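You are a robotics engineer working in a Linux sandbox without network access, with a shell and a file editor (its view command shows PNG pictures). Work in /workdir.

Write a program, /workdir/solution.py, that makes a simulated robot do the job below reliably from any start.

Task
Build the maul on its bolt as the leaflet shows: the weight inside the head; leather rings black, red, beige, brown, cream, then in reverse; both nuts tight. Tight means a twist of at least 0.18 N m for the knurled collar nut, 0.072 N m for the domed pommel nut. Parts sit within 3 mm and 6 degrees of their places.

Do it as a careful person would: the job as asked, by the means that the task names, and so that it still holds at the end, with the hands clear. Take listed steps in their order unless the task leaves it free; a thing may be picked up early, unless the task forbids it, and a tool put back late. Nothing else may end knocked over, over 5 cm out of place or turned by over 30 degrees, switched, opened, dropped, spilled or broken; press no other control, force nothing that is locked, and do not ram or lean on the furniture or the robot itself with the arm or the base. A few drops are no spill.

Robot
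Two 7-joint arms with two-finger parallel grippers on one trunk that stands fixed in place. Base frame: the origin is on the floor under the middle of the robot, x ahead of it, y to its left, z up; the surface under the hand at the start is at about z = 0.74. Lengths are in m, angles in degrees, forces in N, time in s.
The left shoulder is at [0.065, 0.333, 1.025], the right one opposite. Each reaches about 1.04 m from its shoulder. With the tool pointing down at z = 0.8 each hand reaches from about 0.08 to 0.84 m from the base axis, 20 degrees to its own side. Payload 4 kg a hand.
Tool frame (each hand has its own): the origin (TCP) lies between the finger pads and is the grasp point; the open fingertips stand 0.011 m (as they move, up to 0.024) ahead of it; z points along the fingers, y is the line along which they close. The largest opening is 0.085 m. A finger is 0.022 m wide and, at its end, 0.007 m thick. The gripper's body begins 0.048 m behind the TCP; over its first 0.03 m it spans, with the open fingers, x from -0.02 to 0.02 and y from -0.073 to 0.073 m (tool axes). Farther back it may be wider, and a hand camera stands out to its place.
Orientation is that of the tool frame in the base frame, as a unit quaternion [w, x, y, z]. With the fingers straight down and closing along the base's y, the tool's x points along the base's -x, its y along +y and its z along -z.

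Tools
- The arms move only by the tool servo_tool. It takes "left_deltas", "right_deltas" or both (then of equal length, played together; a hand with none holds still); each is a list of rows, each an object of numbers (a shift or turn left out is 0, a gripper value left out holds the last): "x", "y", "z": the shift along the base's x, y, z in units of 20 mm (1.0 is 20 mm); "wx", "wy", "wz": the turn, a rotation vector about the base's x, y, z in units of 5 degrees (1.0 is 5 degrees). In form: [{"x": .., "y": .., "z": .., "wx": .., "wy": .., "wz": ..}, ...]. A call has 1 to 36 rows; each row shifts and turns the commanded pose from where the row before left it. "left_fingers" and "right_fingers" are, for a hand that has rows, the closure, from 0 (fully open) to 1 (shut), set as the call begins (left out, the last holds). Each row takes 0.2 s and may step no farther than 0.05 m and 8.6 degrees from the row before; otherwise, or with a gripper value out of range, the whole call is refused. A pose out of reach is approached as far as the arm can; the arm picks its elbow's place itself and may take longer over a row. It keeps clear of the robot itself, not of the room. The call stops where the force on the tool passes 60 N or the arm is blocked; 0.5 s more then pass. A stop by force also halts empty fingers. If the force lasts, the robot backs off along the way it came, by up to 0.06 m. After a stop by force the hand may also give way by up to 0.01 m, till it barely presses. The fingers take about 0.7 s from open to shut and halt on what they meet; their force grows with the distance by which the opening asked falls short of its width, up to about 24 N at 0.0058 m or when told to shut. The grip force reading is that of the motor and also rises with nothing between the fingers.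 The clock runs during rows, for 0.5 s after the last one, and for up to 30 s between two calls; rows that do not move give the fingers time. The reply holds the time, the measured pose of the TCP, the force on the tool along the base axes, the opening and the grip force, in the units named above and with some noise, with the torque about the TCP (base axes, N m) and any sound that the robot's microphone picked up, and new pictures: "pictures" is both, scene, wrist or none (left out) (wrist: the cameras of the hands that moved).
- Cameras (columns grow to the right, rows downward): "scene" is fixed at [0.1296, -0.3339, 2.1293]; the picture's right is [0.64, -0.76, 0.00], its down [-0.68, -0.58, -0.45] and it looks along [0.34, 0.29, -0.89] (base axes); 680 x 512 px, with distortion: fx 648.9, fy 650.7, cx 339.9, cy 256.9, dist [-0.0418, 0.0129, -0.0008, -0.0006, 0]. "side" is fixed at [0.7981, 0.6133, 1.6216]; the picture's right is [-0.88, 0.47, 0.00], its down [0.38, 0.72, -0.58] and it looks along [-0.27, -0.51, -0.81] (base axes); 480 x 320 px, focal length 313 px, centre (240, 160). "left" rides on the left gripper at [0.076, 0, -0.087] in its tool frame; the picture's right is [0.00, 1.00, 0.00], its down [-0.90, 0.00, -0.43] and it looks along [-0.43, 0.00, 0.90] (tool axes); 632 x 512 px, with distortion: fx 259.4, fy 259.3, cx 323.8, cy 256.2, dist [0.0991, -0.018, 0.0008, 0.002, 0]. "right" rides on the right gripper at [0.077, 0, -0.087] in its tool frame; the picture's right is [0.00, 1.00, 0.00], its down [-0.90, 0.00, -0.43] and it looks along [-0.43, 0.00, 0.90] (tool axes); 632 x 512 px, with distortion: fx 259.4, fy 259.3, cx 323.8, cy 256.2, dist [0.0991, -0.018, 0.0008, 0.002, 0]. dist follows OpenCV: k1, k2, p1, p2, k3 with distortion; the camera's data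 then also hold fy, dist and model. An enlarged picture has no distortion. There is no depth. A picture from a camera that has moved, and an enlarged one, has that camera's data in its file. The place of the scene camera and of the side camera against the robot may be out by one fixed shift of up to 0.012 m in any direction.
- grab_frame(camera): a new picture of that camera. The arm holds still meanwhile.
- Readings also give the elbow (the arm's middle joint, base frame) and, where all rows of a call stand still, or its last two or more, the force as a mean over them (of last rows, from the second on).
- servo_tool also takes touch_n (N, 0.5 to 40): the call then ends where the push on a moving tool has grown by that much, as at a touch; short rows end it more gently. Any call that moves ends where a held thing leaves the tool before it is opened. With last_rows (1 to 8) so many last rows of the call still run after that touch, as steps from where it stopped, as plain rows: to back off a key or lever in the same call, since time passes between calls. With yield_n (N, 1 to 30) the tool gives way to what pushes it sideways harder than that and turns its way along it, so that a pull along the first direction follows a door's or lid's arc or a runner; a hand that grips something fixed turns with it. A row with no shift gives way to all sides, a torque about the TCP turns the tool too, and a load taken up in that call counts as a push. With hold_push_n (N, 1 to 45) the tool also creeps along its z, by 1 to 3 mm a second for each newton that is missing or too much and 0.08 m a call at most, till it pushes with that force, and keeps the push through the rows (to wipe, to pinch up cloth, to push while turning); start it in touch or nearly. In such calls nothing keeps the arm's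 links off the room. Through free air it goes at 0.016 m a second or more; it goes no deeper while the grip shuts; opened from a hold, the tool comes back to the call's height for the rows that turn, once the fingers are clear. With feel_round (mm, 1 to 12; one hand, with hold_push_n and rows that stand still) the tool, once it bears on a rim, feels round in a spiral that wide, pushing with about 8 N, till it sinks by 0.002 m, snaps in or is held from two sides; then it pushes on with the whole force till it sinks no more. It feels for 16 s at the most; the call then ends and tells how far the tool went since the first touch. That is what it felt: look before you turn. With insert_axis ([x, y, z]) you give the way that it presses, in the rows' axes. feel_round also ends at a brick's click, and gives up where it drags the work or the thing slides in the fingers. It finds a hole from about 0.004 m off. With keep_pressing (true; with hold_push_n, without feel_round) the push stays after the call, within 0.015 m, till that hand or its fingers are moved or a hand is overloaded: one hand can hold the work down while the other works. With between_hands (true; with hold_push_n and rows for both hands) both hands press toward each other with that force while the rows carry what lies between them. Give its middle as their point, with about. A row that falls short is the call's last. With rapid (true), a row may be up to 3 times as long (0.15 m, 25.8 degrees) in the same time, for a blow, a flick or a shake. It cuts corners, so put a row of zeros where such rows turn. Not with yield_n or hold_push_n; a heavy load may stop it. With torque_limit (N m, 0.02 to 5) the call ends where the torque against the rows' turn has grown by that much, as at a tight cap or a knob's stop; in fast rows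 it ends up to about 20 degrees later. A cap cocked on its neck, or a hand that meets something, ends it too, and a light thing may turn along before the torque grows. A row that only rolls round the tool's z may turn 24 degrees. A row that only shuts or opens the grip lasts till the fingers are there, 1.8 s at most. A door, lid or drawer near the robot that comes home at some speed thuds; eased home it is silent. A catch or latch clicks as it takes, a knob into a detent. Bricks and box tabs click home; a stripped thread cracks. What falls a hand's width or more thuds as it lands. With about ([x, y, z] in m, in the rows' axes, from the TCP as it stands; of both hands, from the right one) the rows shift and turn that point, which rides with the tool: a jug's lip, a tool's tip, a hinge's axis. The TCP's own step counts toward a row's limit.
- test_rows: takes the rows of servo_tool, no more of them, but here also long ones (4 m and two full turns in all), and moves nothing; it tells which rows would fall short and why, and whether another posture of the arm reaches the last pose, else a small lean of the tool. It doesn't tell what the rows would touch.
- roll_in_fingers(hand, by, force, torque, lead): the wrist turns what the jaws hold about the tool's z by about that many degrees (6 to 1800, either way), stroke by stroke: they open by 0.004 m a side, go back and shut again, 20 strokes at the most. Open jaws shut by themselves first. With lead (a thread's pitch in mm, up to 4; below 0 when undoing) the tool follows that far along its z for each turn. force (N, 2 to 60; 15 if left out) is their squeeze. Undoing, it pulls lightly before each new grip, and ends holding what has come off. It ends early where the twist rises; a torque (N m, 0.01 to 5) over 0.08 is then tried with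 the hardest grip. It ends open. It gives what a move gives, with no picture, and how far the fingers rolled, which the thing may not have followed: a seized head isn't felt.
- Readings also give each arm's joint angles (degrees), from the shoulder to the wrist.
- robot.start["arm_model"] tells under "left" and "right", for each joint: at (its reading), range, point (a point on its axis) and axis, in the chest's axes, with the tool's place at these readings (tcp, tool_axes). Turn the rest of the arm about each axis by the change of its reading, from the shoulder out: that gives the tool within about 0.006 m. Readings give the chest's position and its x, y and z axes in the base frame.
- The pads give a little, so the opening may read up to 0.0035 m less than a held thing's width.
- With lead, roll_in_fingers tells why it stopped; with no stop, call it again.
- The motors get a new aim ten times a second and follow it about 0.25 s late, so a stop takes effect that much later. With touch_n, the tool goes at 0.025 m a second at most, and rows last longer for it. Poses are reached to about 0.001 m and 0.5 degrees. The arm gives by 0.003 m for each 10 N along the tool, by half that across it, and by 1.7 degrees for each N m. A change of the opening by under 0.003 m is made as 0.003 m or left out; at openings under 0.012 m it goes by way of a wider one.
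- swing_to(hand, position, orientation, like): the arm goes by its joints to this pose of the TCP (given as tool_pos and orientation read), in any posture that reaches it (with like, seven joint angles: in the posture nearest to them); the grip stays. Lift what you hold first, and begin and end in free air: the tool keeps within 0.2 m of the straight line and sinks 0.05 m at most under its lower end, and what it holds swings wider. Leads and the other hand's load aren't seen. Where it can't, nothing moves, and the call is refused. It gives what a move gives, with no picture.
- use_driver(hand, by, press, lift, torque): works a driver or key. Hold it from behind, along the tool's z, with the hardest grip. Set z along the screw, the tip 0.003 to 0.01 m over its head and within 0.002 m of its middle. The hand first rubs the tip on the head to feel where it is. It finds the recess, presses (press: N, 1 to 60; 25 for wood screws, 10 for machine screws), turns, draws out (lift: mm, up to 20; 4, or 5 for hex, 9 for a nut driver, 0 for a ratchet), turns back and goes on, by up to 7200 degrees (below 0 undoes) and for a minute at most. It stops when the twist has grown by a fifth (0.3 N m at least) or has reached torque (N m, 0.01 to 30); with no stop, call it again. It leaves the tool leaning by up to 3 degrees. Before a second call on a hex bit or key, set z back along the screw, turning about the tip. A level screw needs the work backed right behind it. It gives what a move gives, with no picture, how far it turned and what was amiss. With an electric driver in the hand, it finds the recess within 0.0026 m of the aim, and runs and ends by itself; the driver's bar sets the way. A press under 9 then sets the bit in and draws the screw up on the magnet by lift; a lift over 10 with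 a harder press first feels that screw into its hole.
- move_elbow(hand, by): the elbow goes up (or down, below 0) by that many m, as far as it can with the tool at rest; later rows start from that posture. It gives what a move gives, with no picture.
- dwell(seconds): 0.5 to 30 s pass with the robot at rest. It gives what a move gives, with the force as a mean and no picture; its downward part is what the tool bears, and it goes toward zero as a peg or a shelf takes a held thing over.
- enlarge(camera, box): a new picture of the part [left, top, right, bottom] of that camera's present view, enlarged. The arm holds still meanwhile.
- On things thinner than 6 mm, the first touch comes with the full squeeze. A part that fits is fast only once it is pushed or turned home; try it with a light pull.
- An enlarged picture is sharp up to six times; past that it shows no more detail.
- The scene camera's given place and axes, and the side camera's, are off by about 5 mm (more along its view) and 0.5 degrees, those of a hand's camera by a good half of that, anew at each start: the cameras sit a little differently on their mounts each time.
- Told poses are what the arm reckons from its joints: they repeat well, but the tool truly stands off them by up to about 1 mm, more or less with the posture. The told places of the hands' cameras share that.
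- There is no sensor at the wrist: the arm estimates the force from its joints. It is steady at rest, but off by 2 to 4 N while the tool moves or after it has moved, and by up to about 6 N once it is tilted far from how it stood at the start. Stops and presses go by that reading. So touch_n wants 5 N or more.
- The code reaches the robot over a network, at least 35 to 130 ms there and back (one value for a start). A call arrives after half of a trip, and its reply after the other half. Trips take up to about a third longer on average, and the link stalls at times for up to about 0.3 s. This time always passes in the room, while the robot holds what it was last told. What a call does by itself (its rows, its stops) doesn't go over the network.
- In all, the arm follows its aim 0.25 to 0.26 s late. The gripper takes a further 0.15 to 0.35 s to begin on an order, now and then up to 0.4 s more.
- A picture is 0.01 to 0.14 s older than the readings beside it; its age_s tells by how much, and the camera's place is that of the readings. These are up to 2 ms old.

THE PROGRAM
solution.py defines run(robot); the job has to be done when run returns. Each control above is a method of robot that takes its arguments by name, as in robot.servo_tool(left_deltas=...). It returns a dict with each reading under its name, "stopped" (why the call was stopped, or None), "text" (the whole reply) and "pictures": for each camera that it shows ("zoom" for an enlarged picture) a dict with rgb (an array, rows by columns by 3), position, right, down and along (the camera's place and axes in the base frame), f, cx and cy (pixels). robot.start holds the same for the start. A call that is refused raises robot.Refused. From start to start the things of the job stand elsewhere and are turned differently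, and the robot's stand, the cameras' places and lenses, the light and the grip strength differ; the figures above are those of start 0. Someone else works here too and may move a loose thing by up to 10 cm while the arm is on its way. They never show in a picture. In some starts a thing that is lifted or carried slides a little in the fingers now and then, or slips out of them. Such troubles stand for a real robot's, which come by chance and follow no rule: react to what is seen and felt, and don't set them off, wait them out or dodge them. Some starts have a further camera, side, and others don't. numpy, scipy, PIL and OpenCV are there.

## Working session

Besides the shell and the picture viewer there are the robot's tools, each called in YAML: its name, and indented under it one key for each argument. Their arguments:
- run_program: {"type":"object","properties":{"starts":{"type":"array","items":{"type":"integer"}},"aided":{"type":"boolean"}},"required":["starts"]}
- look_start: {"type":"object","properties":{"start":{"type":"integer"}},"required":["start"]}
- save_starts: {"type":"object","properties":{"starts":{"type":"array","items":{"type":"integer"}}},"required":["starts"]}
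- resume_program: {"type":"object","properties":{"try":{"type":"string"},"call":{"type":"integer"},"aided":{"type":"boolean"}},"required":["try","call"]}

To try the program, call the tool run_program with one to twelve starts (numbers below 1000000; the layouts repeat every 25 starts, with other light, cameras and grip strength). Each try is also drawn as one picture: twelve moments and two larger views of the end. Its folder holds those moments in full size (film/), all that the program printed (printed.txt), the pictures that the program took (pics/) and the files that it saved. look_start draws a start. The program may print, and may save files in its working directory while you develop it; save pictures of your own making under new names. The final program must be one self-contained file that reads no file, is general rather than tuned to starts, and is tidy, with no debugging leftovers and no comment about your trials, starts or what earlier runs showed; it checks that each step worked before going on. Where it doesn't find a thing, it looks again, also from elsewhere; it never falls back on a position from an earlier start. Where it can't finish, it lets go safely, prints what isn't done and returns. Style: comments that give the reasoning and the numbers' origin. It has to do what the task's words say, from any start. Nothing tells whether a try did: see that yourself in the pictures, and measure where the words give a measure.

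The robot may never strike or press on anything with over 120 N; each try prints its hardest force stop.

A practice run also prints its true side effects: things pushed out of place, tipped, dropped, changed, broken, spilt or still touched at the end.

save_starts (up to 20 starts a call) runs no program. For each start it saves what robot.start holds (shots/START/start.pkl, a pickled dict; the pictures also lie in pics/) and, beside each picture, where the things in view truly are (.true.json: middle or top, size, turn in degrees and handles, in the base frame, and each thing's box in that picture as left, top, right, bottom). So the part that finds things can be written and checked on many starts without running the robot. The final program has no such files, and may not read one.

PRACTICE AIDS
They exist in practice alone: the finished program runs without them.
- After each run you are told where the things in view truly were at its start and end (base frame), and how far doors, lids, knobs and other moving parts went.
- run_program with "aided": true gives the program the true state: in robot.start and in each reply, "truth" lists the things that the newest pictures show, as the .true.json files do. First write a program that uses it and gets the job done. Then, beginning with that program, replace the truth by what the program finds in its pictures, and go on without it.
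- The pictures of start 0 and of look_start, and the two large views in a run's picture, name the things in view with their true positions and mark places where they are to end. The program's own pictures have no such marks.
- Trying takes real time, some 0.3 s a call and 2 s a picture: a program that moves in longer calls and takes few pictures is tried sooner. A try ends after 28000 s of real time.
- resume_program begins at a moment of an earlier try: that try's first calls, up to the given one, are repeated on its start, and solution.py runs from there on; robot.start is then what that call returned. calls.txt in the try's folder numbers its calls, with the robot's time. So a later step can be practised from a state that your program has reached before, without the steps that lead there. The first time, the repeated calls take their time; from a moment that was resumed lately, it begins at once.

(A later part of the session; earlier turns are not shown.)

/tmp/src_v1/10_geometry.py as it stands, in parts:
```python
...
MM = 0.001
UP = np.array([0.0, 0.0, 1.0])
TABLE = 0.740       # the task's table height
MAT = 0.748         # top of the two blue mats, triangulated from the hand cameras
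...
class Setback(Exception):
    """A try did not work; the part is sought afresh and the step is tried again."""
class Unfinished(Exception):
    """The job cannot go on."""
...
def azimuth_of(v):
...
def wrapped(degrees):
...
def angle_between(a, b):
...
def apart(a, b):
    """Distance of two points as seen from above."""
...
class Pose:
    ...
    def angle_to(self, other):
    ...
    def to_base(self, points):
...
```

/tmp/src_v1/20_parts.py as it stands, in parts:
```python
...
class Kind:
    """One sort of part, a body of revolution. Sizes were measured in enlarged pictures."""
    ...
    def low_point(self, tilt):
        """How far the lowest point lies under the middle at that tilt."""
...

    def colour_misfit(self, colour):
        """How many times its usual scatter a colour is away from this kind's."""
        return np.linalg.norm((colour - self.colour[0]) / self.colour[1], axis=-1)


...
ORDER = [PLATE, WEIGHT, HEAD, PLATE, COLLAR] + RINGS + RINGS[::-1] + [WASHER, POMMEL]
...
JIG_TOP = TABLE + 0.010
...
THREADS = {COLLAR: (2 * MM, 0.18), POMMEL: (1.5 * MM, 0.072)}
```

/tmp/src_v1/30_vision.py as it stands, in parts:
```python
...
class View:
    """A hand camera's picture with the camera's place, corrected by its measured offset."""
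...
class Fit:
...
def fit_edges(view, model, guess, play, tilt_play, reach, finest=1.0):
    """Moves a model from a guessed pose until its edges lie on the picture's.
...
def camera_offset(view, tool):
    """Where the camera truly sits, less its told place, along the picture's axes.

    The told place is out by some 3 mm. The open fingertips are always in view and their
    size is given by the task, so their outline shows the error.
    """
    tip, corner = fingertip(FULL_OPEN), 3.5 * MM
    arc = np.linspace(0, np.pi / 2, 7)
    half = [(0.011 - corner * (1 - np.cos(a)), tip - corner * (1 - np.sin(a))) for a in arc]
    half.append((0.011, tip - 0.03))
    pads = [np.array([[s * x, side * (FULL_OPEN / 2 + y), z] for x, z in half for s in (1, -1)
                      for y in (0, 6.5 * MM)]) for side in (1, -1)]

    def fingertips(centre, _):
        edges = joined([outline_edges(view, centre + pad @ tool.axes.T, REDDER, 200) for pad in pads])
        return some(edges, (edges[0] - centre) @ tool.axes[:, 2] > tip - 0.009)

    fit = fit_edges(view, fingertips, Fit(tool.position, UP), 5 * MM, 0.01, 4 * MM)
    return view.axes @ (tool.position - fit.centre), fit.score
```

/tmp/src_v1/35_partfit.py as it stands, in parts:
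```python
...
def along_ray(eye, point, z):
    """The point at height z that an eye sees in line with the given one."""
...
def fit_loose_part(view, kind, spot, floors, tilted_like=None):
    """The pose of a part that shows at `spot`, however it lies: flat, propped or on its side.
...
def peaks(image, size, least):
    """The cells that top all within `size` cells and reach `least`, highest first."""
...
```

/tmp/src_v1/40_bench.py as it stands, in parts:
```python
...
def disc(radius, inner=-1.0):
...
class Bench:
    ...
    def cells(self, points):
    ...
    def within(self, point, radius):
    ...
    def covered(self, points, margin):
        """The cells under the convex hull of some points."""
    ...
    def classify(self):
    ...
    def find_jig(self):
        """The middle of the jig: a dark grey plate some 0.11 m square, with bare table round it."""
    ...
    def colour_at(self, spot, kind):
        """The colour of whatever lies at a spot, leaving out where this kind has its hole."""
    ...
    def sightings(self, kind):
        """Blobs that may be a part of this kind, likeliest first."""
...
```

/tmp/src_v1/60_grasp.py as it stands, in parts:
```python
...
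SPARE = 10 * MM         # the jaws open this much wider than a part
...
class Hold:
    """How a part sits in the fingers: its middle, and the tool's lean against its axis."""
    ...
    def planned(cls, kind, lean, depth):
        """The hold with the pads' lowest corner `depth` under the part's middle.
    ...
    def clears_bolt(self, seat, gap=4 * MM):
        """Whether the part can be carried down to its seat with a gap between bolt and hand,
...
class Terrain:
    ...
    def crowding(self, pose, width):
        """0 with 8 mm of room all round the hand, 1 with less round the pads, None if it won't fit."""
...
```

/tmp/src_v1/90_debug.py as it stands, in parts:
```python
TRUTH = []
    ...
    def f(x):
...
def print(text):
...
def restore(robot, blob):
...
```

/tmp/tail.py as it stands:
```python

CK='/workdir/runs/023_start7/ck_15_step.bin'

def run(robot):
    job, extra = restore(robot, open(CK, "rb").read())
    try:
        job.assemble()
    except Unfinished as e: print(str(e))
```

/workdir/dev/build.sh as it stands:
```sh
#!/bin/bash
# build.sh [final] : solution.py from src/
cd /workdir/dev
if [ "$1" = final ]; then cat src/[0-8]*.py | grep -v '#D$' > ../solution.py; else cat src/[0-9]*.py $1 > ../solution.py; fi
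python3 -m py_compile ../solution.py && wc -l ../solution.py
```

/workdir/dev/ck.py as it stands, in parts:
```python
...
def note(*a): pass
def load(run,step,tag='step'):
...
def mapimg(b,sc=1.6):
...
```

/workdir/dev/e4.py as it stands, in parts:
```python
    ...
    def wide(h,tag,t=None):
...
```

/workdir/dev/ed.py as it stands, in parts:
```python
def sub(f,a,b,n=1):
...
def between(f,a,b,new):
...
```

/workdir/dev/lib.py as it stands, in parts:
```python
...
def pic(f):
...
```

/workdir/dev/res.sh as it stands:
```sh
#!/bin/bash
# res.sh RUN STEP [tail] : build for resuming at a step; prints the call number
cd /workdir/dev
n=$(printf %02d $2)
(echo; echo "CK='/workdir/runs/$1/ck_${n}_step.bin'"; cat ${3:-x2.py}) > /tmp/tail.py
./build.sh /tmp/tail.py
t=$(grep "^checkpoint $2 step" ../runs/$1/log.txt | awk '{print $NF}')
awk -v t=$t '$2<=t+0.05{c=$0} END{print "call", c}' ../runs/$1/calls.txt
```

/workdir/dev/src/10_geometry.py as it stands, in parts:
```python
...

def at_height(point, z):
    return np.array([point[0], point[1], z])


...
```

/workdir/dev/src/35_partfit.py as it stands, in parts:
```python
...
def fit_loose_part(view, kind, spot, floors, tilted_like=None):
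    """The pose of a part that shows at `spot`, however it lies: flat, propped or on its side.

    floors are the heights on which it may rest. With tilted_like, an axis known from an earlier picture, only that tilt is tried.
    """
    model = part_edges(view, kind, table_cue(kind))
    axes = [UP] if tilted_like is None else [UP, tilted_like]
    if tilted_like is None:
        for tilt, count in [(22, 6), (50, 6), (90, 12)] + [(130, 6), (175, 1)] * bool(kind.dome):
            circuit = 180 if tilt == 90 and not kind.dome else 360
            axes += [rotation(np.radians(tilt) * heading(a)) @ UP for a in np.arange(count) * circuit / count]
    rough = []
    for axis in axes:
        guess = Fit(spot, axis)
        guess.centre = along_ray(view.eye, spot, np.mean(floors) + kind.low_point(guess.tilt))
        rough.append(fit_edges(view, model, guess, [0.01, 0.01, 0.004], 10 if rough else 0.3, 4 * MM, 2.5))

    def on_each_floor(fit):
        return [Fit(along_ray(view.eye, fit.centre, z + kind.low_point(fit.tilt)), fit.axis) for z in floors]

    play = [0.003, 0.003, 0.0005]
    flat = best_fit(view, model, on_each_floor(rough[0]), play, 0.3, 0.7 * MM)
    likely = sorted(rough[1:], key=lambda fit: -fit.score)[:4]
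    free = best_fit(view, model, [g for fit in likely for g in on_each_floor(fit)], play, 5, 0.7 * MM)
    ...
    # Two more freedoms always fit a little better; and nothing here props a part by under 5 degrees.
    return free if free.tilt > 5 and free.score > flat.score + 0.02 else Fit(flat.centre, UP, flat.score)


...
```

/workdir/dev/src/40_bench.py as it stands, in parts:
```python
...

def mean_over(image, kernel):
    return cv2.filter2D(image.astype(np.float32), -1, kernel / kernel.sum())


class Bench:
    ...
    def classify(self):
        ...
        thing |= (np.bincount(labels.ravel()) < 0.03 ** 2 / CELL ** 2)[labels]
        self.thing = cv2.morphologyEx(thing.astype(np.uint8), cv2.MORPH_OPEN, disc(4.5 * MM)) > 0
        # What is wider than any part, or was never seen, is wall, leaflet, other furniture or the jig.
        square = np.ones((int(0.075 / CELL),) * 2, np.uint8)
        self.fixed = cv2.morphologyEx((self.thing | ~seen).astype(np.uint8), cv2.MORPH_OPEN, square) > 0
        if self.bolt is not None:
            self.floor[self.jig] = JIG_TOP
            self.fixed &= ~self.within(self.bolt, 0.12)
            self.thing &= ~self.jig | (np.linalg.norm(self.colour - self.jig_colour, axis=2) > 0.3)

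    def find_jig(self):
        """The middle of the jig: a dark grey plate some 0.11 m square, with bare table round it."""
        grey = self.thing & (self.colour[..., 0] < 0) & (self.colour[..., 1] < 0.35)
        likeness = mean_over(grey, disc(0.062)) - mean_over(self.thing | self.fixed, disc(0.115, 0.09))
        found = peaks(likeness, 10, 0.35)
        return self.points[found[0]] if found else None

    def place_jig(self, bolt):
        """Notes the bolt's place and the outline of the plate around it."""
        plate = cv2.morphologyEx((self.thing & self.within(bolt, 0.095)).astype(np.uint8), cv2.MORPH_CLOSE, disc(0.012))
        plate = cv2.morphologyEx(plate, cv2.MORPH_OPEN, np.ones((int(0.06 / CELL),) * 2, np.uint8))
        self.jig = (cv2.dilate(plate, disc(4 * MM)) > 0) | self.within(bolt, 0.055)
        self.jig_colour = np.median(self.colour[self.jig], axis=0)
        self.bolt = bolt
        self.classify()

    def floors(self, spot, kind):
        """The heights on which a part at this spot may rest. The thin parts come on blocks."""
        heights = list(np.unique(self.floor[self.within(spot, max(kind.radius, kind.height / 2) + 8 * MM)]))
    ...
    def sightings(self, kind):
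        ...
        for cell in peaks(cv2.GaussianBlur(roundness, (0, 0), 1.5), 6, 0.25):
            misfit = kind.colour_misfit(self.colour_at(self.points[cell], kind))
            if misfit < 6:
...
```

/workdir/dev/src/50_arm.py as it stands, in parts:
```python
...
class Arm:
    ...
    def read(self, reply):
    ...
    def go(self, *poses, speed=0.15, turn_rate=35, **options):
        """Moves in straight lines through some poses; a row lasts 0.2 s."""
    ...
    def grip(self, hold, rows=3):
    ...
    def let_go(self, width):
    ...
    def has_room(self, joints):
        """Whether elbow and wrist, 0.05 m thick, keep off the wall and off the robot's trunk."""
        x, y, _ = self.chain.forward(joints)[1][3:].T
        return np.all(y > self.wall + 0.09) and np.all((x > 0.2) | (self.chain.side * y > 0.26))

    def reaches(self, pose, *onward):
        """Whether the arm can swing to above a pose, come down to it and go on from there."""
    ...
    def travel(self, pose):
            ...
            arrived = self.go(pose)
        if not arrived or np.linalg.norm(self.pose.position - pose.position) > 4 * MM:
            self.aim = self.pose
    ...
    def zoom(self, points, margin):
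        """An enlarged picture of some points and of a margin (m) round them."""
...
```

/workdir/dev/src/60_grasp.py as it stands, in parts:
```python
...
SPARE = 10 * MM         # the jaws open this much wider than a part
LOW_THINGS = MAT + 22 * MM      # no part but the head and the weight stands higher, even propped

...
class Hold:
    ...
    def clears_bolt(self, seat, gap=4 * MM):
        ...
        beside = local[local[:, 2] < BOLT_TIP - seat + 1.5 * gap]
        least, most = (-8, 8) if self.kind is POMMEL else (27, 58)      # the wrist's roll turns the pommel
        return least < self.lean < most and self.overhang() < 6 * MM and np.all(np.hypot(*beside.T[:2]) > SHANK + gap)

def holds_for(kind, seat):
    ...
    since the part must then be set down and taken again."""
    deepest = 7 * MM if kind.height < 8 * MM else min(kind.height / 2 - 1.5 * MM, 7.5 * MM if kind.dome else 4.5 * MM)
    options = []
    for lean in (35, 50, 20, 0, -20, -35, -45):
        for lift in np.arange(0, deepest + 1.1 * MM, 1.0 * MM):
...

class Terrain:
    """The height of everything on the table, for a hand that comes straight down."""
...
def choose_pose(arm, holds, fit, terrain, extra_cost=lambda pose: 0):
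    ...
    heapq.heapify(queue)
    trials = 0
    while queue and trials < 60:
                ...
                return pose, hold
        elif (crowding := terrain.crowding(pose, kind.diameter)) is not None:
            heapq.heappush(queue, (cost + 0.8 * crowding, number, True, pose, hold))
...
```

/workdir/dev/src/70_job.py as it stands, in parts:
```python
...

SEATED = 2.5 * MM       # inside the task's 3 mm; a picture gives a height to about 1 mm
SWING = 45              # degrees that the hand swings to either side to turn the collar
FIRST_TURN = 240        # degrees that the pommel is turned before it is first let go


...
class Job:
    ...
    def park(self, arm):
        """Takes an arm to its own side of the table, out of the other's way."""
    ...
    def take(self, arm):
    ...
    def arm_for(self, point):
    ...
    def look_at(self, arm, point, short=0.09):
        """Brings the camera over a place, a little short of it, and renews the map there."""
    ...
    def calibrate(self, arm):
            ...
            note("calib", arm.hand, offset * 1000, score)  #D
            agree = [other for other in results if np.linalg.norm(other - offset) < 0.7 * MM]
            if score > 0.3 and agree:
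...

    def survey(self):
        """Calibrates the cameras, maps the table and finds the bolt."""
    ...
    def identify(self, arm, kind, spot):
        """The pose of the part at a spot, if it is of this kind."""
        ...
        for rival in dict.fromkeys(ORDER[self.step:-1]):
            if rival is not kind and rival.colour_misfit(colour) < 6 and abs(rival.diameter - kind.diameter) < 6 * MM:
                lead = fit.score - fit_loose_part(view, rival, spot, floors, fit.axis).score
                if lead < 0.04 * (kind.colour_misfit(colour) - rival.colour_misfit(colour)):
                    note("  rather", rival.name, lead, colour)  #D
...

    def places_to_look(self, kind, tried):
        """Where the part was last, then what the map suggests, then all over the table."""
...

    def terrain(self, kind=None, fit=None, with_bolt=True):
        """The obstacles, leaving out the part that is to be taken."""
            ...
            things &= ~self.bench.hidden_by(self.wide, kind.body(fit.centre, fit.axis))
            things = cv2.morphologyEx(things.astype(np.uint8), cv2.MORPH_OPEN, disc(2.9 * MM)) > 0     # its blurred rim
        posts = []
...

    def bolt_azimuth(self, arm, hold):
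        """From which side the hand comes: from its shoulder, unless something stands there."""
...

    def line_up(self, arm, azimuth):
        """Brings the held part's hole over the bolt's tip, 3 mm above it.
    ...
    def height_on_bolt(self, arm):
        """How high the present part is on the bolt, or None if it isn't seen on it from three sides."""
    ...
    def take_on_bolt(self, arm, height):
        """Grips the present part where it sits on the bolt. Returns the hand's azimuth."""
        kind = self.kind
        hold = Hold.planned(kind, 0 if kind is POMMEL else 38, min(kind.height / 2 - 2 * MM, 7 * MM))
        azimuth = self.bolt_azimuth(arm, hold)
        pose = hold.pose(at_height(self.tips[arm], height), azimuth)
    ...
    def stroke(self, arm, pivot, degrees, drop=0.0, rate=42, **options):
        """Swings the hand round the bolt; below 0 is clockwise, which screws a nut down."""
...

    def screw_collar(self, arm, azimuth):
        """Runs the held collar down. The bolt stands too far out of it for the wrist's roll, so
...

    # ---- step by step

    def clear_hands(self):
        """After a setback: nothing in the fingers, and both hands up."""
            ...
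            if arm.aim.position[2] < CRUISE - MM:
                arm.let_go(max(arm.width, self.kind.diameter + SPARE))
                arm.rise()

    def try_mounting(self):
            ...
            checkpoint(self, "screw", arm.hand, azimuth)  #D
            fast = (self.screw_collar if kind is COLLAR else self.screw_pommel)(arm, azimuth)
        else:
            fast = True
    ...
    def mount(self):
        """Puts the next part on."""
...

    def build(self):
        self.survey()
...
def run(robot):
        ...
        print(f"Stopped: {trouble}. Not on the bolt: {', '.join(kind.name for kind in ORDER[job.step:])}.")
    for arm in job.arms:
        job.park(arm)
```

View /workdir/runs/028_start12/film.png

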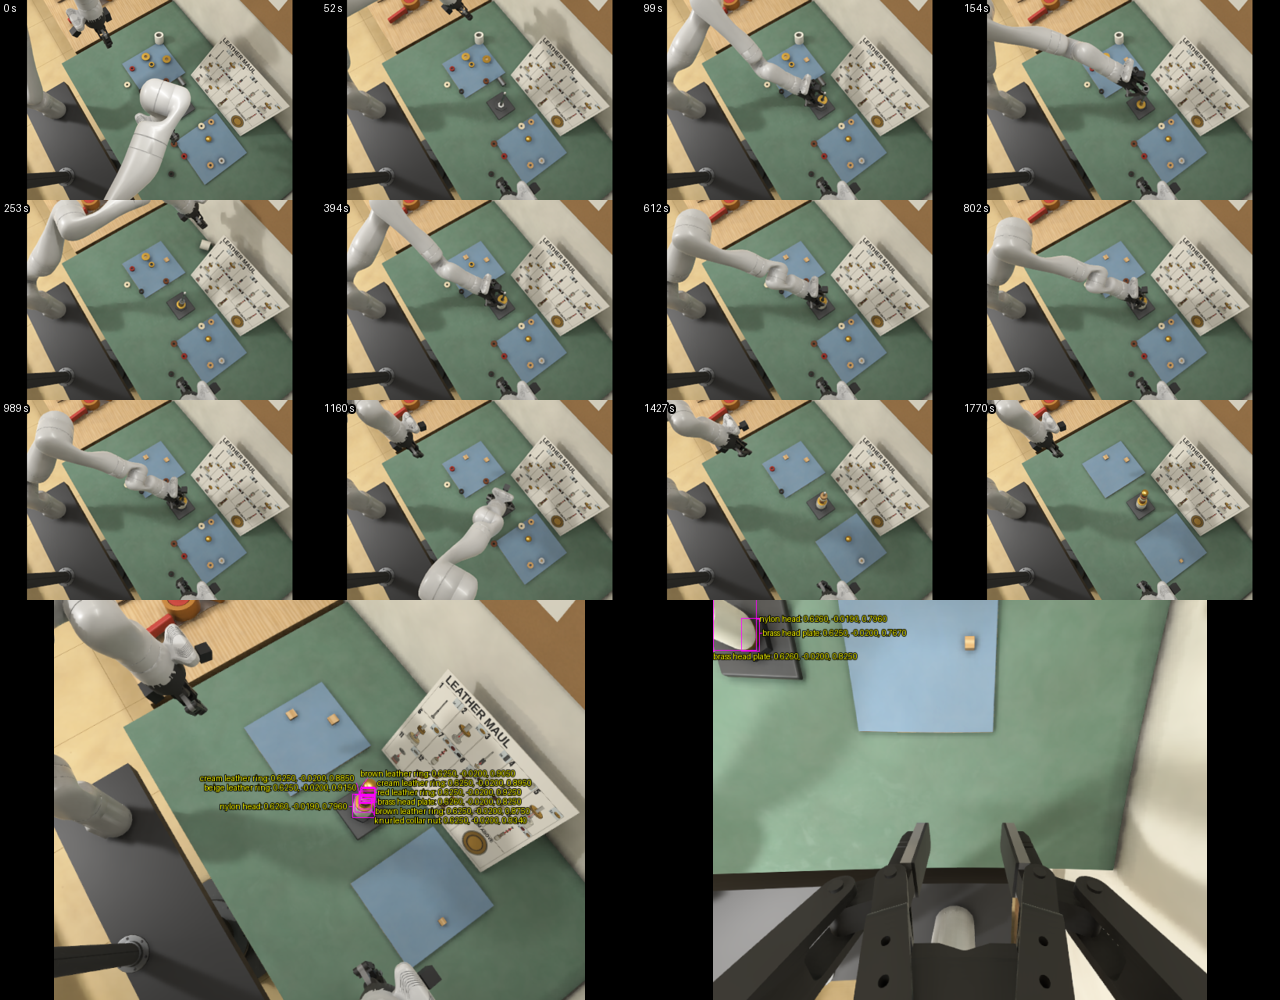

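```bash
cd /workdir/dev; python3 - <<'E'
from ed import *
# --- parts
between('20_parts.py','    def colour_misfit','RINGS =','''    def colour_cost(self, colour):
        """How unlikely a colour is for this kind: its distance from the usual one in units
        of the scatter, plus a charge for a wide scatter, which would else suit every colour."""
        usual, scatter = self.colour
        return np.linalg.norm((colour - usual) / scatter) + np.log(np.prod(scatter) / 5e-4)


def part_kind(name, millimetres, colour, scatter, mirror=False):
    return Kind(name, *(size * MM for size in millimetres), (colour, scatter), mirror)


# Metal goes from dark to burnt-out white with the angle of the light, hence its wide scatter.
PLATE = part_kind("brass plate", (48, 6, 16.4, 1, 0), (0.2, 0.33, -0.45), (0.3, 0.08, 0.2))
WEIGHT = part_kind("steel weight", (30, 52, 16.4, 1, 0), (-0.05, 0.18, 0.15), (0.2, 0.04, 0.06), True)
HEAD = part_kind("nylon head", (52, 52, 30.7, 1.5, 0), (0.46, 0.2, 0.11), (0.15, 0.04, 0.06))
COLLAR = part_kind("collar nut", (32, 12, 16.4, 1, 0), (0.2, 0.33, -0.42), (0.3, 0.08, 0.2))
BLACK = part_kind("black ring", (28, 10, 10.7, 1, 0), (-0.77, 0.23, 0.09), (0.15, 0.05, 0.06), True)
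RED = part_kind("red ring", (29.4, 10, 10.7, 1, 0), (-0.67, 1.0, 0.05), (0.15, 0.12, 0.06))
BEIGE = part_kind("beige ring", (31, 10, 10.7, 1, 0), (0.13, 0.37, -0.16), (0.12, 0.05, 0.06))
BROWN = part_kind("brown ring", (32.9, 10, 10.7, 1, 0), (-0.58, 0.59, -0.14), (0.15, 0.06, 0.06))
CREAM = part_kind("cream ring", (34, 10, 10.7, 1, 0), (0.36, 0.22, 0.05), (0.12, 0.04, 0.06))
WASHER = part_kind("butt washer", (30, 5, 10.7, 1, 0), (0.25, 0.19, 0.17), (0.3, 0.04, 0.06), True)
POMMEL = part_kind("pommel nut", (30.8, 18, 10.7, 1, 8), (-0.13, 0.42, -0.58), (0.2, 0.05, 0.12))

''')
# --- calibration
sub('30_vision.py','''    fit = fit_edges(view, fingertips, Fit(tool.position, UP), 5 * MM, 0.01, 4 * MM)
''','''    guesses = [Fit(tool.position + depth * view.axes[2], UP) for depth in np.arange(-6, 7, 3) * MM]
    fit = max((fit_edges(view, fingertips, guess, 5 * MM, 0.01, reach) for guess in guesses for reach in (4 * MM, 1.5 * MM)),
              key=lambda fit: fit.score)
''')
between('70_job.py','''            agree = [other''','    def survey','''            results.append((score, offset))
            results.sort(key=lambda result: -result[0])
            if len(results) > 1 and results[1][0] > 0.4 and np.linalg.norm(results[0][1] - results[1][1]) < 0.7 * MM:
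                break
        score, arm.offset = results[0]
        if score < 0.3:
            raise Unfinished(f"the {arm.hand} camera does not show its fingertips")

''')
# --- loose fit
sub('35_partfit.py','''        guess = Fit(spot, axis)
        guess.centre = along_ray(view.eye, spot, np.mean(floors) + kind.low_point(guess.tilt))
        rough.append(fit_edges(view, model, guess, [0.01, 0.01, 0.004], 10 if rough else 0.3, 4 * MM, 2.5))
''','''        tilt = angle_between(axis, UP)
        centre = along_ray(view.eye, spot, np.mean(floors) + kind.low_point(tilt))
        # On a long part that lies, the spot may be anywhere along it.
        shifts = (0, -0.012, 0.012) if tilt > 60 and kind.height > kind.diameter and tilted_like is None else (0,)
        rough += [fit_edges(view, model, Fit(centre + shift * axis, axis), [0.01, 0.01, 0.004], 10 if rough else 0.3, 4 * MM, 2.5)
                  for shift in shifts]
''')
sub('35_partfit.py','play = [0.003, 0.003, 0.0005]','play = [3 * MM, 3 * MM, 0.8 * MM]')
sub('35_partfit.py','''    return free if free.tilt > 5 and free.score > flat.score + 0.02 else Fit(flat.centre, UP, flat.score)''',
'''    # A dome hides its tilt, and is too tall to be propped by less than 12.
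    propped = free.tilt > (12 if kind.dome else 5) and free.score > flat.score + 0.02
    return free if propped else Fit(flat.centre, UP, flat.score)''')
# --- bench
sub('40_bench.py','''        self.thing = cv2.morphologyEx(thing.astype(np.uint8), cv2.MORPH_OPEN, disc(4.5 * MM)) > 0
''','''        self.thing = self.blobs = opened(thing, disc(4.5 * MM))
''')
sub('40_bench.py','''        self.fixed = cv2.morphologyEx((self.thing | ~seen).astype(np.uint8), cv2.MORPH_OPEN, square) > 0
''','''        self.fixed = opened(self.thing | ~seen, square)
''')
sub('40_bench.py','''            self.thing &= ~self.jig | (np.linalg.norm(self.colour - self.jig_colour, axis=2) > 0.3)
''','''            unlike_jig = np.linalg.norm((self.colour - self.jig_colour) * [0.7, 2, 2], axis=2) > 0.25
            self.thing = opened(self.blobs & (unlike_jig | ~self.jig), disc(4.5 * MM))
''')
sub('40_bench.py','''def mean_over(''','''def opened(mask, kernel):
    """What is left of a mask where the kernel fits into it."""
    return cv2.morphologyEx(mask.astype(np.uint8), cv2.MORPH_OPEN, kernel) > 0


def mean_over(''')
between('40_bench.py','    def find_jig','    def floors','''    def find_jig(self):
        """The middle of the jig: a dark grey plate some 0.11 m square, with bare table round it."""
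        grey = self.blobs & (self.colour[..., 0] < 0.1) & (self.colour[..., 1] < 0.35)
        likeness = mean_over(grey, disc(0.062)) - mean_over(self.blobs | self.fixed, disc(0.115, 0.09))
        found = peaks(likeness, 10, 0.35)
        return self.points[found[0]] if found else None

    def place_jig(self, bolt):
        """Notes the bolt's place and the rectangle of the plate around it, without parts that touch it."""
        core = self.within(bolt, 0.05)
        plate = opened(core | (self.blobs & self.within(bolt, 0.095)), disc(0.04))
        corners = cv2.boxPoints(cv2.minAreaRect(self.points[plate | core][:, :2].astype(np.float32)))
        self.jig = self.covered(corners, 2 * MM)
        self.jig_colour = np.median(self.colour[self.jig], axis=0)
        self.bolt = bolt
        self.classify()

''')
between('40_bench.py','            misfit = kind.colour_misfit',None,'''            colour = self.colour_at(self.points[cell], kind)
            cost = kind.colour_cost(colour)
            if cost < 10:
                # A colour that suits another kind better counts double.
                cost += cost - min(other.colour_cost(colour) for other in ORDER)
                found.append((cost + 10 * (1 - roundness[cell]), self.points[cell]))
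        return [point for _, point in sorted(found, key=lambda item: item[0])]
''')
sub('70_job.py','''things = cv2.morphologyEx(things.astype(np.uint8), cv2.MORPH_OPEN, disc(2.9 * MM)) > 0 ''','''things = opened(things, disc(2.9 * MM)) ''')
sub('70_job.py','''rival.colour_misfit(colour) < 6 and''','''rival.colour_cost(colour) < 10 and''')
sub('70_job.py','''0.04 * (kind.colour_misfit(colour) - rival.colour_misfit(colour))''','''0.025 * (kind.colour_cost(colour) - rival.colour_cost(colour))''')
between('70_job.py','    def places_to_look','    def terrain','''    def places_to_look(self, kind, refused):
        """Where the part was last, then what the map suggests, then all over the table."""
        visited = []

        def suggestions(count):
            for _ in range(count):
                if spots := away_from(self.bench.sightings(kind), refused + visited):
                    visited.append(spots[0])
                    yield spots[0]

        if self.hint is not None:
            yield self.hint
        yield from suggestions(4)
        for x, y in ((0.17, 0.17), (-0.05, 0.3), (-0.25, 0.12), (0.17, 0.45), (-0.25, 0.45), (0.0, 0.1), (0.35, 0.4), (0.0, 0.55)):
            for side in (1, -1):
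                yield self.bench.bolt + [x, side * y, 0]
                yield from suggestions(1)

    def find(self, kind, passed_over=()):
        """Finds a loose part of this kind in fresh pictures. Returns the arm over it and its pose."""
        for short in (0.09, 0.03):      # a second round sees everything from elsewhere
            refused = list(passed_over)
            for place in self.places_to_look(kind, refused):
                arm = self.take(self.arm_for(place))
                self.look_at(arm, place, short)
                likeliest = away_from(self.bench.sightings(kind), refused)[:3]
                in_view = [s for s in likeliest if apart(s, self.wide.eye) < 0.19 and self.bench.fresh[self.bench.cells(s)]]
                for spot in in_view[:2]:
                    if (fit := self.identify(arm, kind, spot)) is not None:
                        if kind in (HEAD, WEIGHT):
                            self.tall[kind] = fit
                        return arm, fit
                    refused.append(spot)
        raise Unfinished(f"no {kind.name} is to be found")

''')
sub('10_geometry.py','''def at_height(point, z):''','''def away_from(spots, others):
    """The spots that aren't one of the others: two parts are never within 15 mm."""
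    return [spot for spot in spots if all(apart(spot, other) > 15 * MM for other in others)]


def at_height(point, z):''')
# --- arm
sub('50_arm.py','''        """Whether elbow and wrist, 0.05 m thick, keep off the wall and off the robot's trunk."""''','''        """Whether elbow and wrist, 0.05 m thick, keep off the wall and off the mast in the robot's middle."""''')
sub('50_arm.py','''np.all((x > 0.2) | (self.chain.side * y > 0.26))''','''np.all(np.hypot(x, y) > 0.16)''')
sub('50_arm.py','pose.position) > 4 * MM:','pose.position) > 6 * MM:')
# --- grasp
sub('60_grasp.py','''        least, most = (-8, 8) if self.kind is POMMEL else (27, 58)      # the wrist's roll turns the pommel
        return least < self.lean < most and''','''        return 27 < self.lean < 58 and''')
sub('60_grasp.py','7.5 * MM if kind.dome else 4.5 * MM','6.5 * MM if kind.dome else 4.5 * MM')
sub('60_grasp.py','for lean in (35, 50, 20, 0, -20, -35, -45):','for lean in (LEAN, 50, 20, 0, -20, -35, -45):')
sub('60_grasp.py','''LOW_THINGS =''','''LEAN = 38               # the least lean at which the hand clears the bolt with the collar on its seat
LOW_THINGS =''')
between('60_grasp.py','    trials = 0','        elif (crowding','''    out_of_reach = []
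    while queue and len(out_of_reach) < 60:
        cost, number, checked, pose, hold = heapq.heappop(queue)
        if any(np.allclose(pose.axes, axes) for axes in out_of_reach):
            continue
        if checked:
            if arm.reaches(pose):
                return pose, hold
            out_of_reach.append(pose.axes)
''')
sub('70_job.py','''SEATED = 2.5 * MM       # inside the task's 3 mm; a picture gives a height to about 1 mm
SWING = 45              # degrees that the hand swings to either side to turn the collar
FIRST_TURN = 240        # degrees that the pommel is turned before it is first let go
''','''SEATED = 4 * MM         # a picture gives a height to 1 or 2 mm; a part that hangs is 5 mm up or more
''')
between('70_job.py','    def bolt_azimuth','    def line_up','''    def azimuths_at_bolt(self, arm, hold):
        """The sides from which the hand can work at the bolt, and between which it can swing
        round it: the longest unbroken run within 51 degrees of the way from the shoulder."""
        bearing, centre = arm.bearing(self.tips[arm]), at_height(self.tips[arm], self.seat + 5 * MM)
        terrain = self.terrain(hold.kind, with_bolt=False)

        def is_free(turn):
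            poses = [hold.pose(centre, bearing + part) for part in np.linspace(0, turn, abs(turn) // 17 + 1)]
            return terrain.crowding(poses[-1], hold.kind.diameter) is not None and arm.reaches(*poses)

        runs = [list(run) for free, run in itertools.groupby(range(-51, 52, 17), is_free) if free]
        if not runs:
            raise Setback("the hand has no room at the bolt")
        return bearing + np.array(max(runs, key=len))

    def bolt_azimuth(self, arm, hold):
        return min(self.azimuths_at_bolt(arm, hold), key=lambda azimuth: abs(azimuth - arm.bearing(self.tips[arm])))

''')
sub('70_job.py','''        hold = Hold.planned(kind, 0 if kind is POMMEL else 38, min(kind.height / 2 - 2 * MM, 7 * MM))
''','''        hold = hold_on_bolt(kind)
''')
sub('60_grasp.py','''class Terrain:''','''def hold_on_bolt(kind):
    """The hold for a part that is on the bolt, with the pads clear of the part below."""
    return Hold.planned(kind, LEAN if kind not in (HEAD, WEIGHT, PLATE) else 50, min(kind.height / 2 - 2 * MM, 6.5 * MM))


class Terrain:''')
between('70_job.py','    def screw_collar','    # ---- step by step','''    def screw(self, arm, azimuth, doubt):
        """Screws the held nut down. Returns whether it came tight.

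        The bolt stands too far out of the collar for the wrist's roll, and the pommel is too high
        for an upright hand on a far bolt. So the whole hand swings round the bolt, stroke by stroke.
        doubt is how much nearer its seat the nut may be than it seems.
        """
        kind, hold = self.kind, hold_on_bolt(self.kind)
        pitch, tight = THREADS[kind]
        low, high = self.azimuths_at_bolt(arm, hold)[[0, -1]]
        centre, begin, stops = arm.pose.to_base(arm.load.middle), azimuth, 0
        total = 0  #D
        for count in range(70):
            before, near = arm.pose, centre[2] < self.seat + doubt
            degrees = min(begin - low, 30) if near else begin - low
            drop = np.clip(centre[2] - self.seat, 0, pitch * degrees / 360)
            free = self.stroke(arm, centre, -degrees, drop, 10 if near else 42, torque_limit=0.27 if near else 0.8)
            turned = before.angle_to(arm.pose)
            total += turned; M = [arm.twist]  #D
            if near:  #D
                for _ in range(3): self.stroke(arm, centre, -1.5, rate=10); M.append(arm.twist)  #D
            centre = at_height(centre, max(centre[2] - pitch * turned / 360, self.seat))
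            arm.let_go(kind.diameter + SPARE)
            if near or not free: note("stroke", count, "z", centre[2] * 1000, "total", total, turned, free, "M", *M, "open", arm.twist, arm.reply["text"].count("sound"))  #D
            stops = stops + 1 if near and not free and turned < 8 else 0
            if stops == 3:
                return True
            # The twist reads true only once the joints move the stroke's way: hence a short run-up.
            near = centre[2] < self.seat + doubt
            now, begin = azimuth_of(arm.aim.axes[:, 2]), max(high - 17 - 17 * (count % 3), low + 11) if near else high
            arm.go(hold.pose(centre, now))
            self.stroke(arm, centre, wrapped(begin - now) + 6 * near)
            if near:
                arm.go(hold.pose(centre, begin))
            arm.grip(hold, rows=2)
        arm.let_go(kind.diameter + SPARE)
        return False

''')
sub('70_job.py','''            fast = (self.screw_collar if kind is COLLAR else self.screw_pommel)(arm, azimuth)
''','''            fast = self.screw(arm, azimuth, 1.2 * MM if height is None else 3.5 * MM)
''')
between('70_job.py','    for arm in job.arms:\n        job.park(arm)',None,'''    job.stand_back()
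''')
sub('70_job.py','''    def build(self):''','''    def stand_back(self):
        """Leaves nothing in the fingers and takes both hands clear, as far as that can be done."""
        for _ in range(3):
            try:
                self.clear_hands()
                for arm in self.arms:
                    self.park(arm)
                return
            except (Setback, self.robot.Refused) as trouble:
                print(f"While standing back: {trouble}.")

    def build(self):''')
sub('70_job.py','''                arm.let_go(max(arm.width, self.kind.diameter + SPARE))
''','''                arm.let_go(max(arm.width, (self.kind.diameter if self.step < len(ORDER) else 0) + SPARE))
''')
E
cat > x3.py <<'E'

def run(robot):
    job, extra = restore(robot, open(CK, "rb").read())
    job.threading = None; job.bench.classify(); job.bench.place_jig(job.bench.bolt)
    try:
        job.mount()
    except Unfinished as e: print(str(e))
E
OMP_NUM_THREADS=1 python3 - <<'E'
from ck import *
print([(l,Hold.planned(COLLAR,l,4*MM).clears_bolt(.834,9*MM),Hold.planned(PLATE,l,4*MM).clears_bolt(.825,9*MM),Hold.planned(HEAD,l,4*MM).clears_bolt(.796,9*MM),Hold.planned(PLATE,l,4*MM).clears_bolt(.767,9*MM)) for l in (35,38,41,44,47,50)])
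j=load('028_start1',4); b=j.bench; b.classify(); b.place_jig(b.bolt); print(np.round(b.sightings(COLLAR),3)[:4,:2], b.jig.sum()*4)
cv2.imwrite('../view/m.png',mapimg(b,1.0)[...,::-1])
import time
for n in (76,):
    v=View(pic(f'../runs/028_start3/pics/0{n}_zoom.png'),np.array([.5,-.6,1.8])*MM)
    for dy in (-15,-8,0,8,15):
        t=time.time(); f=fit_loose_part(v,WEIGHT,np.array([.634,-.03+dy*MM,MAT]),[TABLE,JIG_TOP]); print(dy,f.centre.round(4),round(f.tilt),round(f.score,2),round(time.time()-t,1))
E
./res.sh 028_start22 16 x3.py
```

```text
[(35, np.False_, np.False_, np.False_, np.False_), (38, np.False_, np.False_, np.False_, np.False_), (41, np.False_, np.False_, np.False_, np.False_), (44, np.True_, np.False_, np.False_, np.False_), (47, np.True_, np.False_, np.False_, np.False_), (50, np.True_, np.True_, np.True_, np.True_)]
[[ 0.57   0.172]
 [ 0.622 -0.364]
 [ 0.626  0.378]
 [ 0.724 -0.162]] 14600
-15 [ 0.6359 -0.0301  0.7551] 88 0.64 0.7
-8 [ 0.6359 -0.0301  0.755 ] 88 0.64 0.7
0 [ 0.6357 -0.0299  0.7561] 87 0.63 0.7
8 [ 0.6358 -0.03    0.7553] 88 0.64 0.7
15 [ 0.6359 -0.0301  0.755 ] 88 0.64 0.7
1637 ../solution.py
call 737 1259.5 s servo_tool
```

resume_program:
  try: "028_start22"
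  call: 737
  aided: true

```text
start 22: the program ran to its end; ended at 1638 s after 228 calls; force stops 0; side effects: none; picture: runs/029_start22/film.png
truly, at the start (base frame, m): brass head plate middle [0.625, 0.325, 0.759], turned -90.0 degrees; nylon head middle [0.698, 0.386, 0.771], turned 175.0 degrees; brass head plate middle [0.715, 0.245, 0.759], turned -90.0 degrees; steel weight middle [0.685, 0.184, 0.774], turned 59.0 degrees; black leather ring middle [0.439, -0.245, 0.745], turned 58.0 degrees; red leather ring middle [0.377, 0.131, 0.745], turned -28.0 degrees; beige leather ring middle [0.591, -0.312, 0.753], turned 145.0 degrees; brown leather ring middle [0.623, 0.238, 0.753], turned -120.0 degrees; cream leather ring middle [0.691, -0.376, 0.753], turned -31.0 degrees; cream leather ring middle [0.333, 0.195, 0.745], turned 76.0 degrees; brown leather ring middle [0.38, -0.258, 0.745], turned -87.0 degrees; beige leather ring middle [0.612, -0.189, 0.753], turned 44.0 degrees; red leather ring middle [0.486, -0.186, 0.751], turned -156.0 degrees; black leather ring middle [0.396, 0.348, 0.745], turned -28.0 degrees; butt washer middle [0.625, -0.365, 0.758], turned -90.0 degrees; knurled collar nut middle [0.621, 0.111, 0.751], turned 109.0 degrees
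truly, at the end (base frame, m): brass head plate middle [0.624, -0.02, 0.767], turned -138.0 degrees; nylon head middle [0.625, -0.019, 0.796], turned 108.0 degrees; brass head plate middle [0.625, -0.02, 0.825], turned -130.0 degrees; steel weight middle [0.625, -0.019, 0.796], turned 23.0 degrees; black leather ring middle [0.625, -0.02, 0.845], turned 18.0 degrees; red leather ring middle [0.625, -0.02, 0.855], turned 45.0 degrees; beige leather ring middle [0.625, -0.02, 0.865], turned 171.0 degrees; brown leather ring middle [0.625, -0.02, 0.875], turned -134.0 degrees; cream leather ring middle [0.625, -0.02, 0.885], turned -3.0 degrees; cream leather ring middle [0.625, -0.02, 0.895], turned 140.0 degrees; brown leather ring middle [0.625, -0.02, 0.905], turned -156.0 degrees; beige leather ring middle [0.625, -0.02, 0.915], turned 48.0 degrees; red leather ring middle [0.625, -0.02, 0.924], turned 175.0 degrees; black leather ring middle [0.625, -0.02, 0.934], turned -156.0 degrees; butt washer middle [0.625, -0.02, 0.942], turned -83.0 degrees; knurled collar nut middle [0.625, -0.02, 0.834], turned 92.0 degrees
```

```bash
cd /workdir; grep -v "miss \[\|^{\|STOP" runs/029_start22/log.txt | cut -c1-200
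```

```text
identify pommel nut [595.6 -416.4 754.1] 20.9 0.76  colour [-15.1 41.7 -65.8]
closer [596.6 -416.4 754.9] 21.8 0.57 
closer [595.9 -416.0 753.9] 22.1 0.599 
  foot 742.1 740.0
final [595.9 -416.0 753.9] 22.5 0.588 
grasp right az -51.9 lean 38 roll -0.271 overhang -2.5
in hand [0.600 0.148 1.013] 38.0 0.465 w 0.0309 
set down at [0.530 -0.200 0.757] lean 38.0
identify pommel nut [530.6 -199.7 756.9] 0 0.57  colour [-14.5 38.4 -61.2]
closer [529.8 -199.1 757.1] 0 0.446 
final [529.8 -199.1 757.1] 0 0.446 
grasp right az 0 lean 38 roll 2.78e-17 overhang -2.5
in hand [-0.8 0.3 0.5] 38.0 0.418 w 0.0304 
line up [0.3 -0.3 0.1] 38.0 0.566 tip [-0.2 -0.1 0.0] 0.896
  lowered 962.5 short 0 F [-1.2 -1.5 -3.0] 
checkpoint 16 screw t 1328.3
stroke 19 z 955.0 total 1919.9 30.1 True M 0.14 0 0.17 -0.01 open 0.01 0
stroke 20 z 954.8 total 1949.8 29.9 True M 0.12 0.18 0.07 0.21 open 0.13 0
stroke 21 z 954.7 total 1980.0 30.2 True M -0.01 0.05 -0.03 0.02 open 0.03 0
stroke 22 z 954.6 total 2009.9 29.9 True M 0.27 0.11 0.1 0.06 open 0.18 0
stroke 23 z 954.5 total 2039.9 30.0 True M 0.14 0.13 0.18 -0.04 open 0.01 0
stroke 24 z 954.3 total 2070.0 30.1 True M 0.22 0.25 0.32 0.18 open 0.15 0
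stroke 25 z 954.3 total 2080.3 10.2 False M 0.09 0.17 0.09 0.18 open 0.12 0
stroke 26 z 954.3 total 2084.1 3.8 False M 0.01 0.08 0.13 0.17 open 0.07 0
stroke 27 z 954.3 total 2084.9 0.787 False M 0.1 0.27 0.22 0.13 open 0.03 0
stroke 28 z 954.3 total 2085.7 0.807 False M -0.03 -0.01 0.26 0.33 open 0.15 0
on bolt [-0.259 -0.189 0.765] 0.653 
```

```bash
cd /workdir/dev; cat > x4.py <<'E'

def run(robot):
    job, extra = restore(robot, open(CK, "rb").read())
    job.step -= 1; arm = job.left; kind = job.kind
    h = job.height_on_bolt(arm)
    def twist():
        v = []
        for _ in range(10):
            arm.read(robot.dwell(seconds=0.5)); v.append(arm.twist)
        return np.mean(v), np.std(v)
    def yaws():
        arm.zoom(job.tips[arm], 0.08)
        return [(t["name"].split()[-1], t.get("yaw")) for t in TRUTH if "ring" not in t["name"]][:5]
    az = job.take_on_bolt(arm, job.seat); c = at_height(job.tips[arm], job.seat)
    for sign in (-1, -1, 1):
        arm.let_go(0.042); job.stroke(arm, c, -sign * 8); job.stroke(arm, c, sign * 8, rate=10)
        note("open", *twist())
        arm.grip(hold_on_bolt(kind)); note("shut", *twist(), yaws()); p = arm.pose
        for k in range(8):
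            job.stroke(arm, c, sign * 1.5, rate=10); note(k, p.angle_to(arm.pose), *twist(), arm.reply[arm.hand + "_wrist_force"])
        note(yaws())
        arm.let_go(0.042); note("open", *twist())
E
./res.sh 028_start22 5 x4.py
```

```text
1652 ../solution.py
call 404 690.6 s servo_tool
```

resume_program:
  try: "028_start22"
  call: 404
  aided: true

```text
start 22: the program crashed; ended at 735 s after 35 calls; force stops 0; side effects: maul collar is still touched; picture: runs/030_start22/film.png
truly, at the start (base frame, m): brass head plate middle [0.625, 0.325, 0.759], turned -90.0 degrees; nylon head middle [0.698, 0.386, 0.771], turned 175.0 degrees; brass head plate middle [0.715, 0.245, 0.759], turned -90.0 degrees; steel weight middle [0.685, 0.184, 0.774], turned 59.0 degrees; black leather ring middle [0.439, -0.245, 0.745], turned 58.0 degrees; red leather ring middle [0.377, 0.131, 0.745], turned -28.0 degrees; beige leather ring middle [0.591, -0.312, 0.753], turned 145.0 degrees; brown leather ring middle [0.623, 0.238, 0.753], turned -120.0 degrees; cream leather ring middle [0.691, -0.376, 0.753], turned -31.0 degrees; cream leather ring middle [0.333, 0.195, 0.745], turned 76.0 degrees; brown leather ring middle [0.38, -0.258, 0.745], turned -87.0 degrees; beige leather ring middle [0.612, -0.189, 0.753], turned 44.0 degrees; red leather ring middle [0.486, -0.186, 0.751], turned -156.0 degrees; black leather ring middle [0.396, 0.348, 0.745], turned -28.0 degrees; butt washer middle [0.625, -0.365, 0.758], turned -90.0 degrees; knurled collar nut middle [0.621, 0.111, 0.751], turned 109.0 degrees
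truly, at the end (base frame, m): brass head plate middle [0.625, -0.02, 0.767], turned -136.0 degrees; nylon head middle [0.626, -0.019, 0.796], turned 110.0 degrees; brass head plate middle [0.626, -0.019, 0.825], turned -128.0 degrees; steel weight middle [0.626, -0.019, 0.796], turned 24.0 degrees; black leather ring middle [0.439, -0.245, 0.745], turned 58.0 degrees; red leather ring middle [0.377, 0.131, 0.745], turned -28.0 degrees; beige leather ring middle [0.591, -0.312, 0.753], turned 145.0 degrees; brown leather ring middle [0.623, 0.238, 0.753], turned -120.0 degrees; cream leather ring middle [0.691, -0.376, 0.753], turned -31.0 degrees; cream leather ring middle [0.333, 0.195, 0.745], turned 76.0 degrees; brown leather ring middle [0.38, -0.258, 0.745], turned -87.0 degrees; beige leather ring middle [0.612, -0.189, 0.753], turned 44.0 degrees; red leather ring middle [0.486, -0.186, 0.751], turned -156.0 degrees; black leather ring middle [0.396, 0.348, 0.745], turned -28.0 degrees; butt washer middle [0.625, -0.365, 0.758], turned -90.0 degrees; knurled collar nut middle [0.626, -0.019, 0.834], turned 95.0 degrees
Traceback (most recent call last):
  File "solution.py", line 1648, in run
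    arm.grip(hold_on_bolt(kind)); note("shut", *twist(), yaws()); p = arm.pose
                                  ~~~~^^^^^^^^^^^^^^^^^^^^^^^^^^
  File "solution.py", line 1597, in note
    with open("log.txt", "a") as out: _print(*map(f, items), file=out)
                                      ~~~~~~^^^^^^^^^^^^^^^^^^^^^^^^^^
  File "solution.py", line 1595, in f
    if isinstance(x, (np.ndarray, list)): return "[" + " ".join("%.3f" % v if np.abs(x).max() < 1.2 and np.abs(x).max() > 0.7 and len(x) == 3 and x[2] > 0.7 else "%.1f" % v for v in x) + "]"
                                                       ~~~~~~~~^^^^^^^^^^^^^^^^^^^^^^^^^^^^^^^^^^^^^^^^^^^^^^^^^^^^^^^^^^^^^^^^^^^^^^^^^^^^^^^^^^^^^^^^^^^^^^^^^^^^^^^^^^^^^^^^^^^^^^^^^
  File "solution.py", line 1595, in <genexpr>
    if isinstance(x, (np.ndarray, list)): return "[" + " ".join("%.3f" % v if np.abs(x).max() < 1.2 and np.abs(x).max() > 0.7 and len(x) == 3 and x[2] > 0.7 else "%.1f" % v for v in x) + "]"
                                                                              ~~~~~~^^^
numpy._core._exceptions._UFuncNoLoopError: ufunc 'absolute' did not contain a loop with signature matching types <class 'numpy.dtypes.StrDType'> -> None
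```

```bash
cd /workdir; grep -v "miss \[\|^{" runs/030_start22/log.txt | cut -c1-200
```

```text
on bolt [-0.353 0.386 0.725] 0.608 {err 1.0 1.3 0.7 tilt 0 yaw 95.0}
open 0.007 0.009
```

```bash
cd /workdir/dev; sed -i 's/return \[(t\["name"\].split()\[-1\], t.get("yaw")) for t in TRUTH if "ring" not in t\["name"\]\]\[:5\]/return str([(t["name"].split()[-1], t.get("yaw")) for t in TRUTH if "ring" not in t["name"]][:5])/; s/range(10):/range(3):/; s/return np.mean(v), np.std(v)/return [str(v)]/' x4.py; ./res.sh 028_start22 5 x4.py
```

```text
1652 ../solution.py
call 404 690.6 s servo_tool
```

resume_program:
  try: "028_start22"
  call: 404
  aided: true

```text
start 22: the program ran to its end; ended at 856 s after 154 calls; force stops 0; side effects: none; picture: runs/031_start22/film.png
truly, at the start (base frame, m): brass head plate middle [0.625, 0.325, 0.759], turned -90.0 degrees; nylon head middle [0.698, 0.386, 0.771], turned 175.0 degrees; brass head plate middle [0.715, 0.245, 0.759], turned -90.0 degrees; steel weight middle [0.685, 0.184, 0.774], turned 59.0 degrees; black leather ring middle [0.439, -0.245, 0.745], turned 58.0 degrees; red leather ring middle [0.377, 0.131, 0.745], turned -28.0 degrees; beige leather ring middle [0.591, -0.312, 0.753], turned 145.0 degrees; brown leather ring middle [0.623, 0.238, 0.753], turned -120.0 degrees; cream leather ring middle [0.691, -0.376, 0.753], turned -31.0 degrees; cream leather ring middle [0.333, 0.195, 0.745], turned 76.0 degrees; brown leather ring middle [0.38, -0.258, 0.745], turned -87.0 degrees; beige leather ring middle [0.612, -0.189, 0.753], turned 44.0 degrees; red leather ring middle [0.486, -0.186, 0.751], turned -156.0 degrees; black leather ring middle [0.396, 0.348, 0.745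], turned -28.0 degrees; butt washer middle [0.625, -0.365, 0.758], turned -90.0 degrees; knurled collar nut middle [0.621, 0.111, 0.751], turned 109.0 degrees
truly, at the end (base frame, m): brass head plate middle [0.625, -0.02, 0.767], turned -134.0 degrees; nylon head middle [0.625, -0.019, 0.796], turned 110.0 degrees; brass head plate middle [0.625, -0.02, 0.825], turned -129.0 degrees; black leather ring middle [0.439, -0.245, 0.745], turned 58.0 degrees; red leather ring middle [0.377, 0.131, 0.745], turned -28.0 degrees; beige leather ring middle [0.591, -0.312, 0.753], turned 145.0 degrees; brown leather ring middle [0.623, 0.238, 0.753], turned -120.0 degrees; cream leather ring middle [0.691, -0.376, 0.753], turned -31.0 degrees; cream leather ring middle [0.333, 0.195, 0.745], turned 76.0 degrees; brown leather ring middle [0.38, -0.258, 0.745], turned -87.0 degrees; beige leather ring middle [0.612, -0.189, 0.753], turned 44.0 degrees; red leather ring middle [0.486, -0.186, 0.751], turned -156.0 degrees; black leather ring middle [0.396, 0.348, 0.745], turned -28.0 degrees; butt washer middle [0.625, -0.365, 0.758], turned -90.0 degrees; knurled collar nut middle [0.625, -0.02, 0.834], turned 94.0 degrees; domed pommel nut middle [0.596, -0.418, 0.755], turned 160.0 degrees
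```

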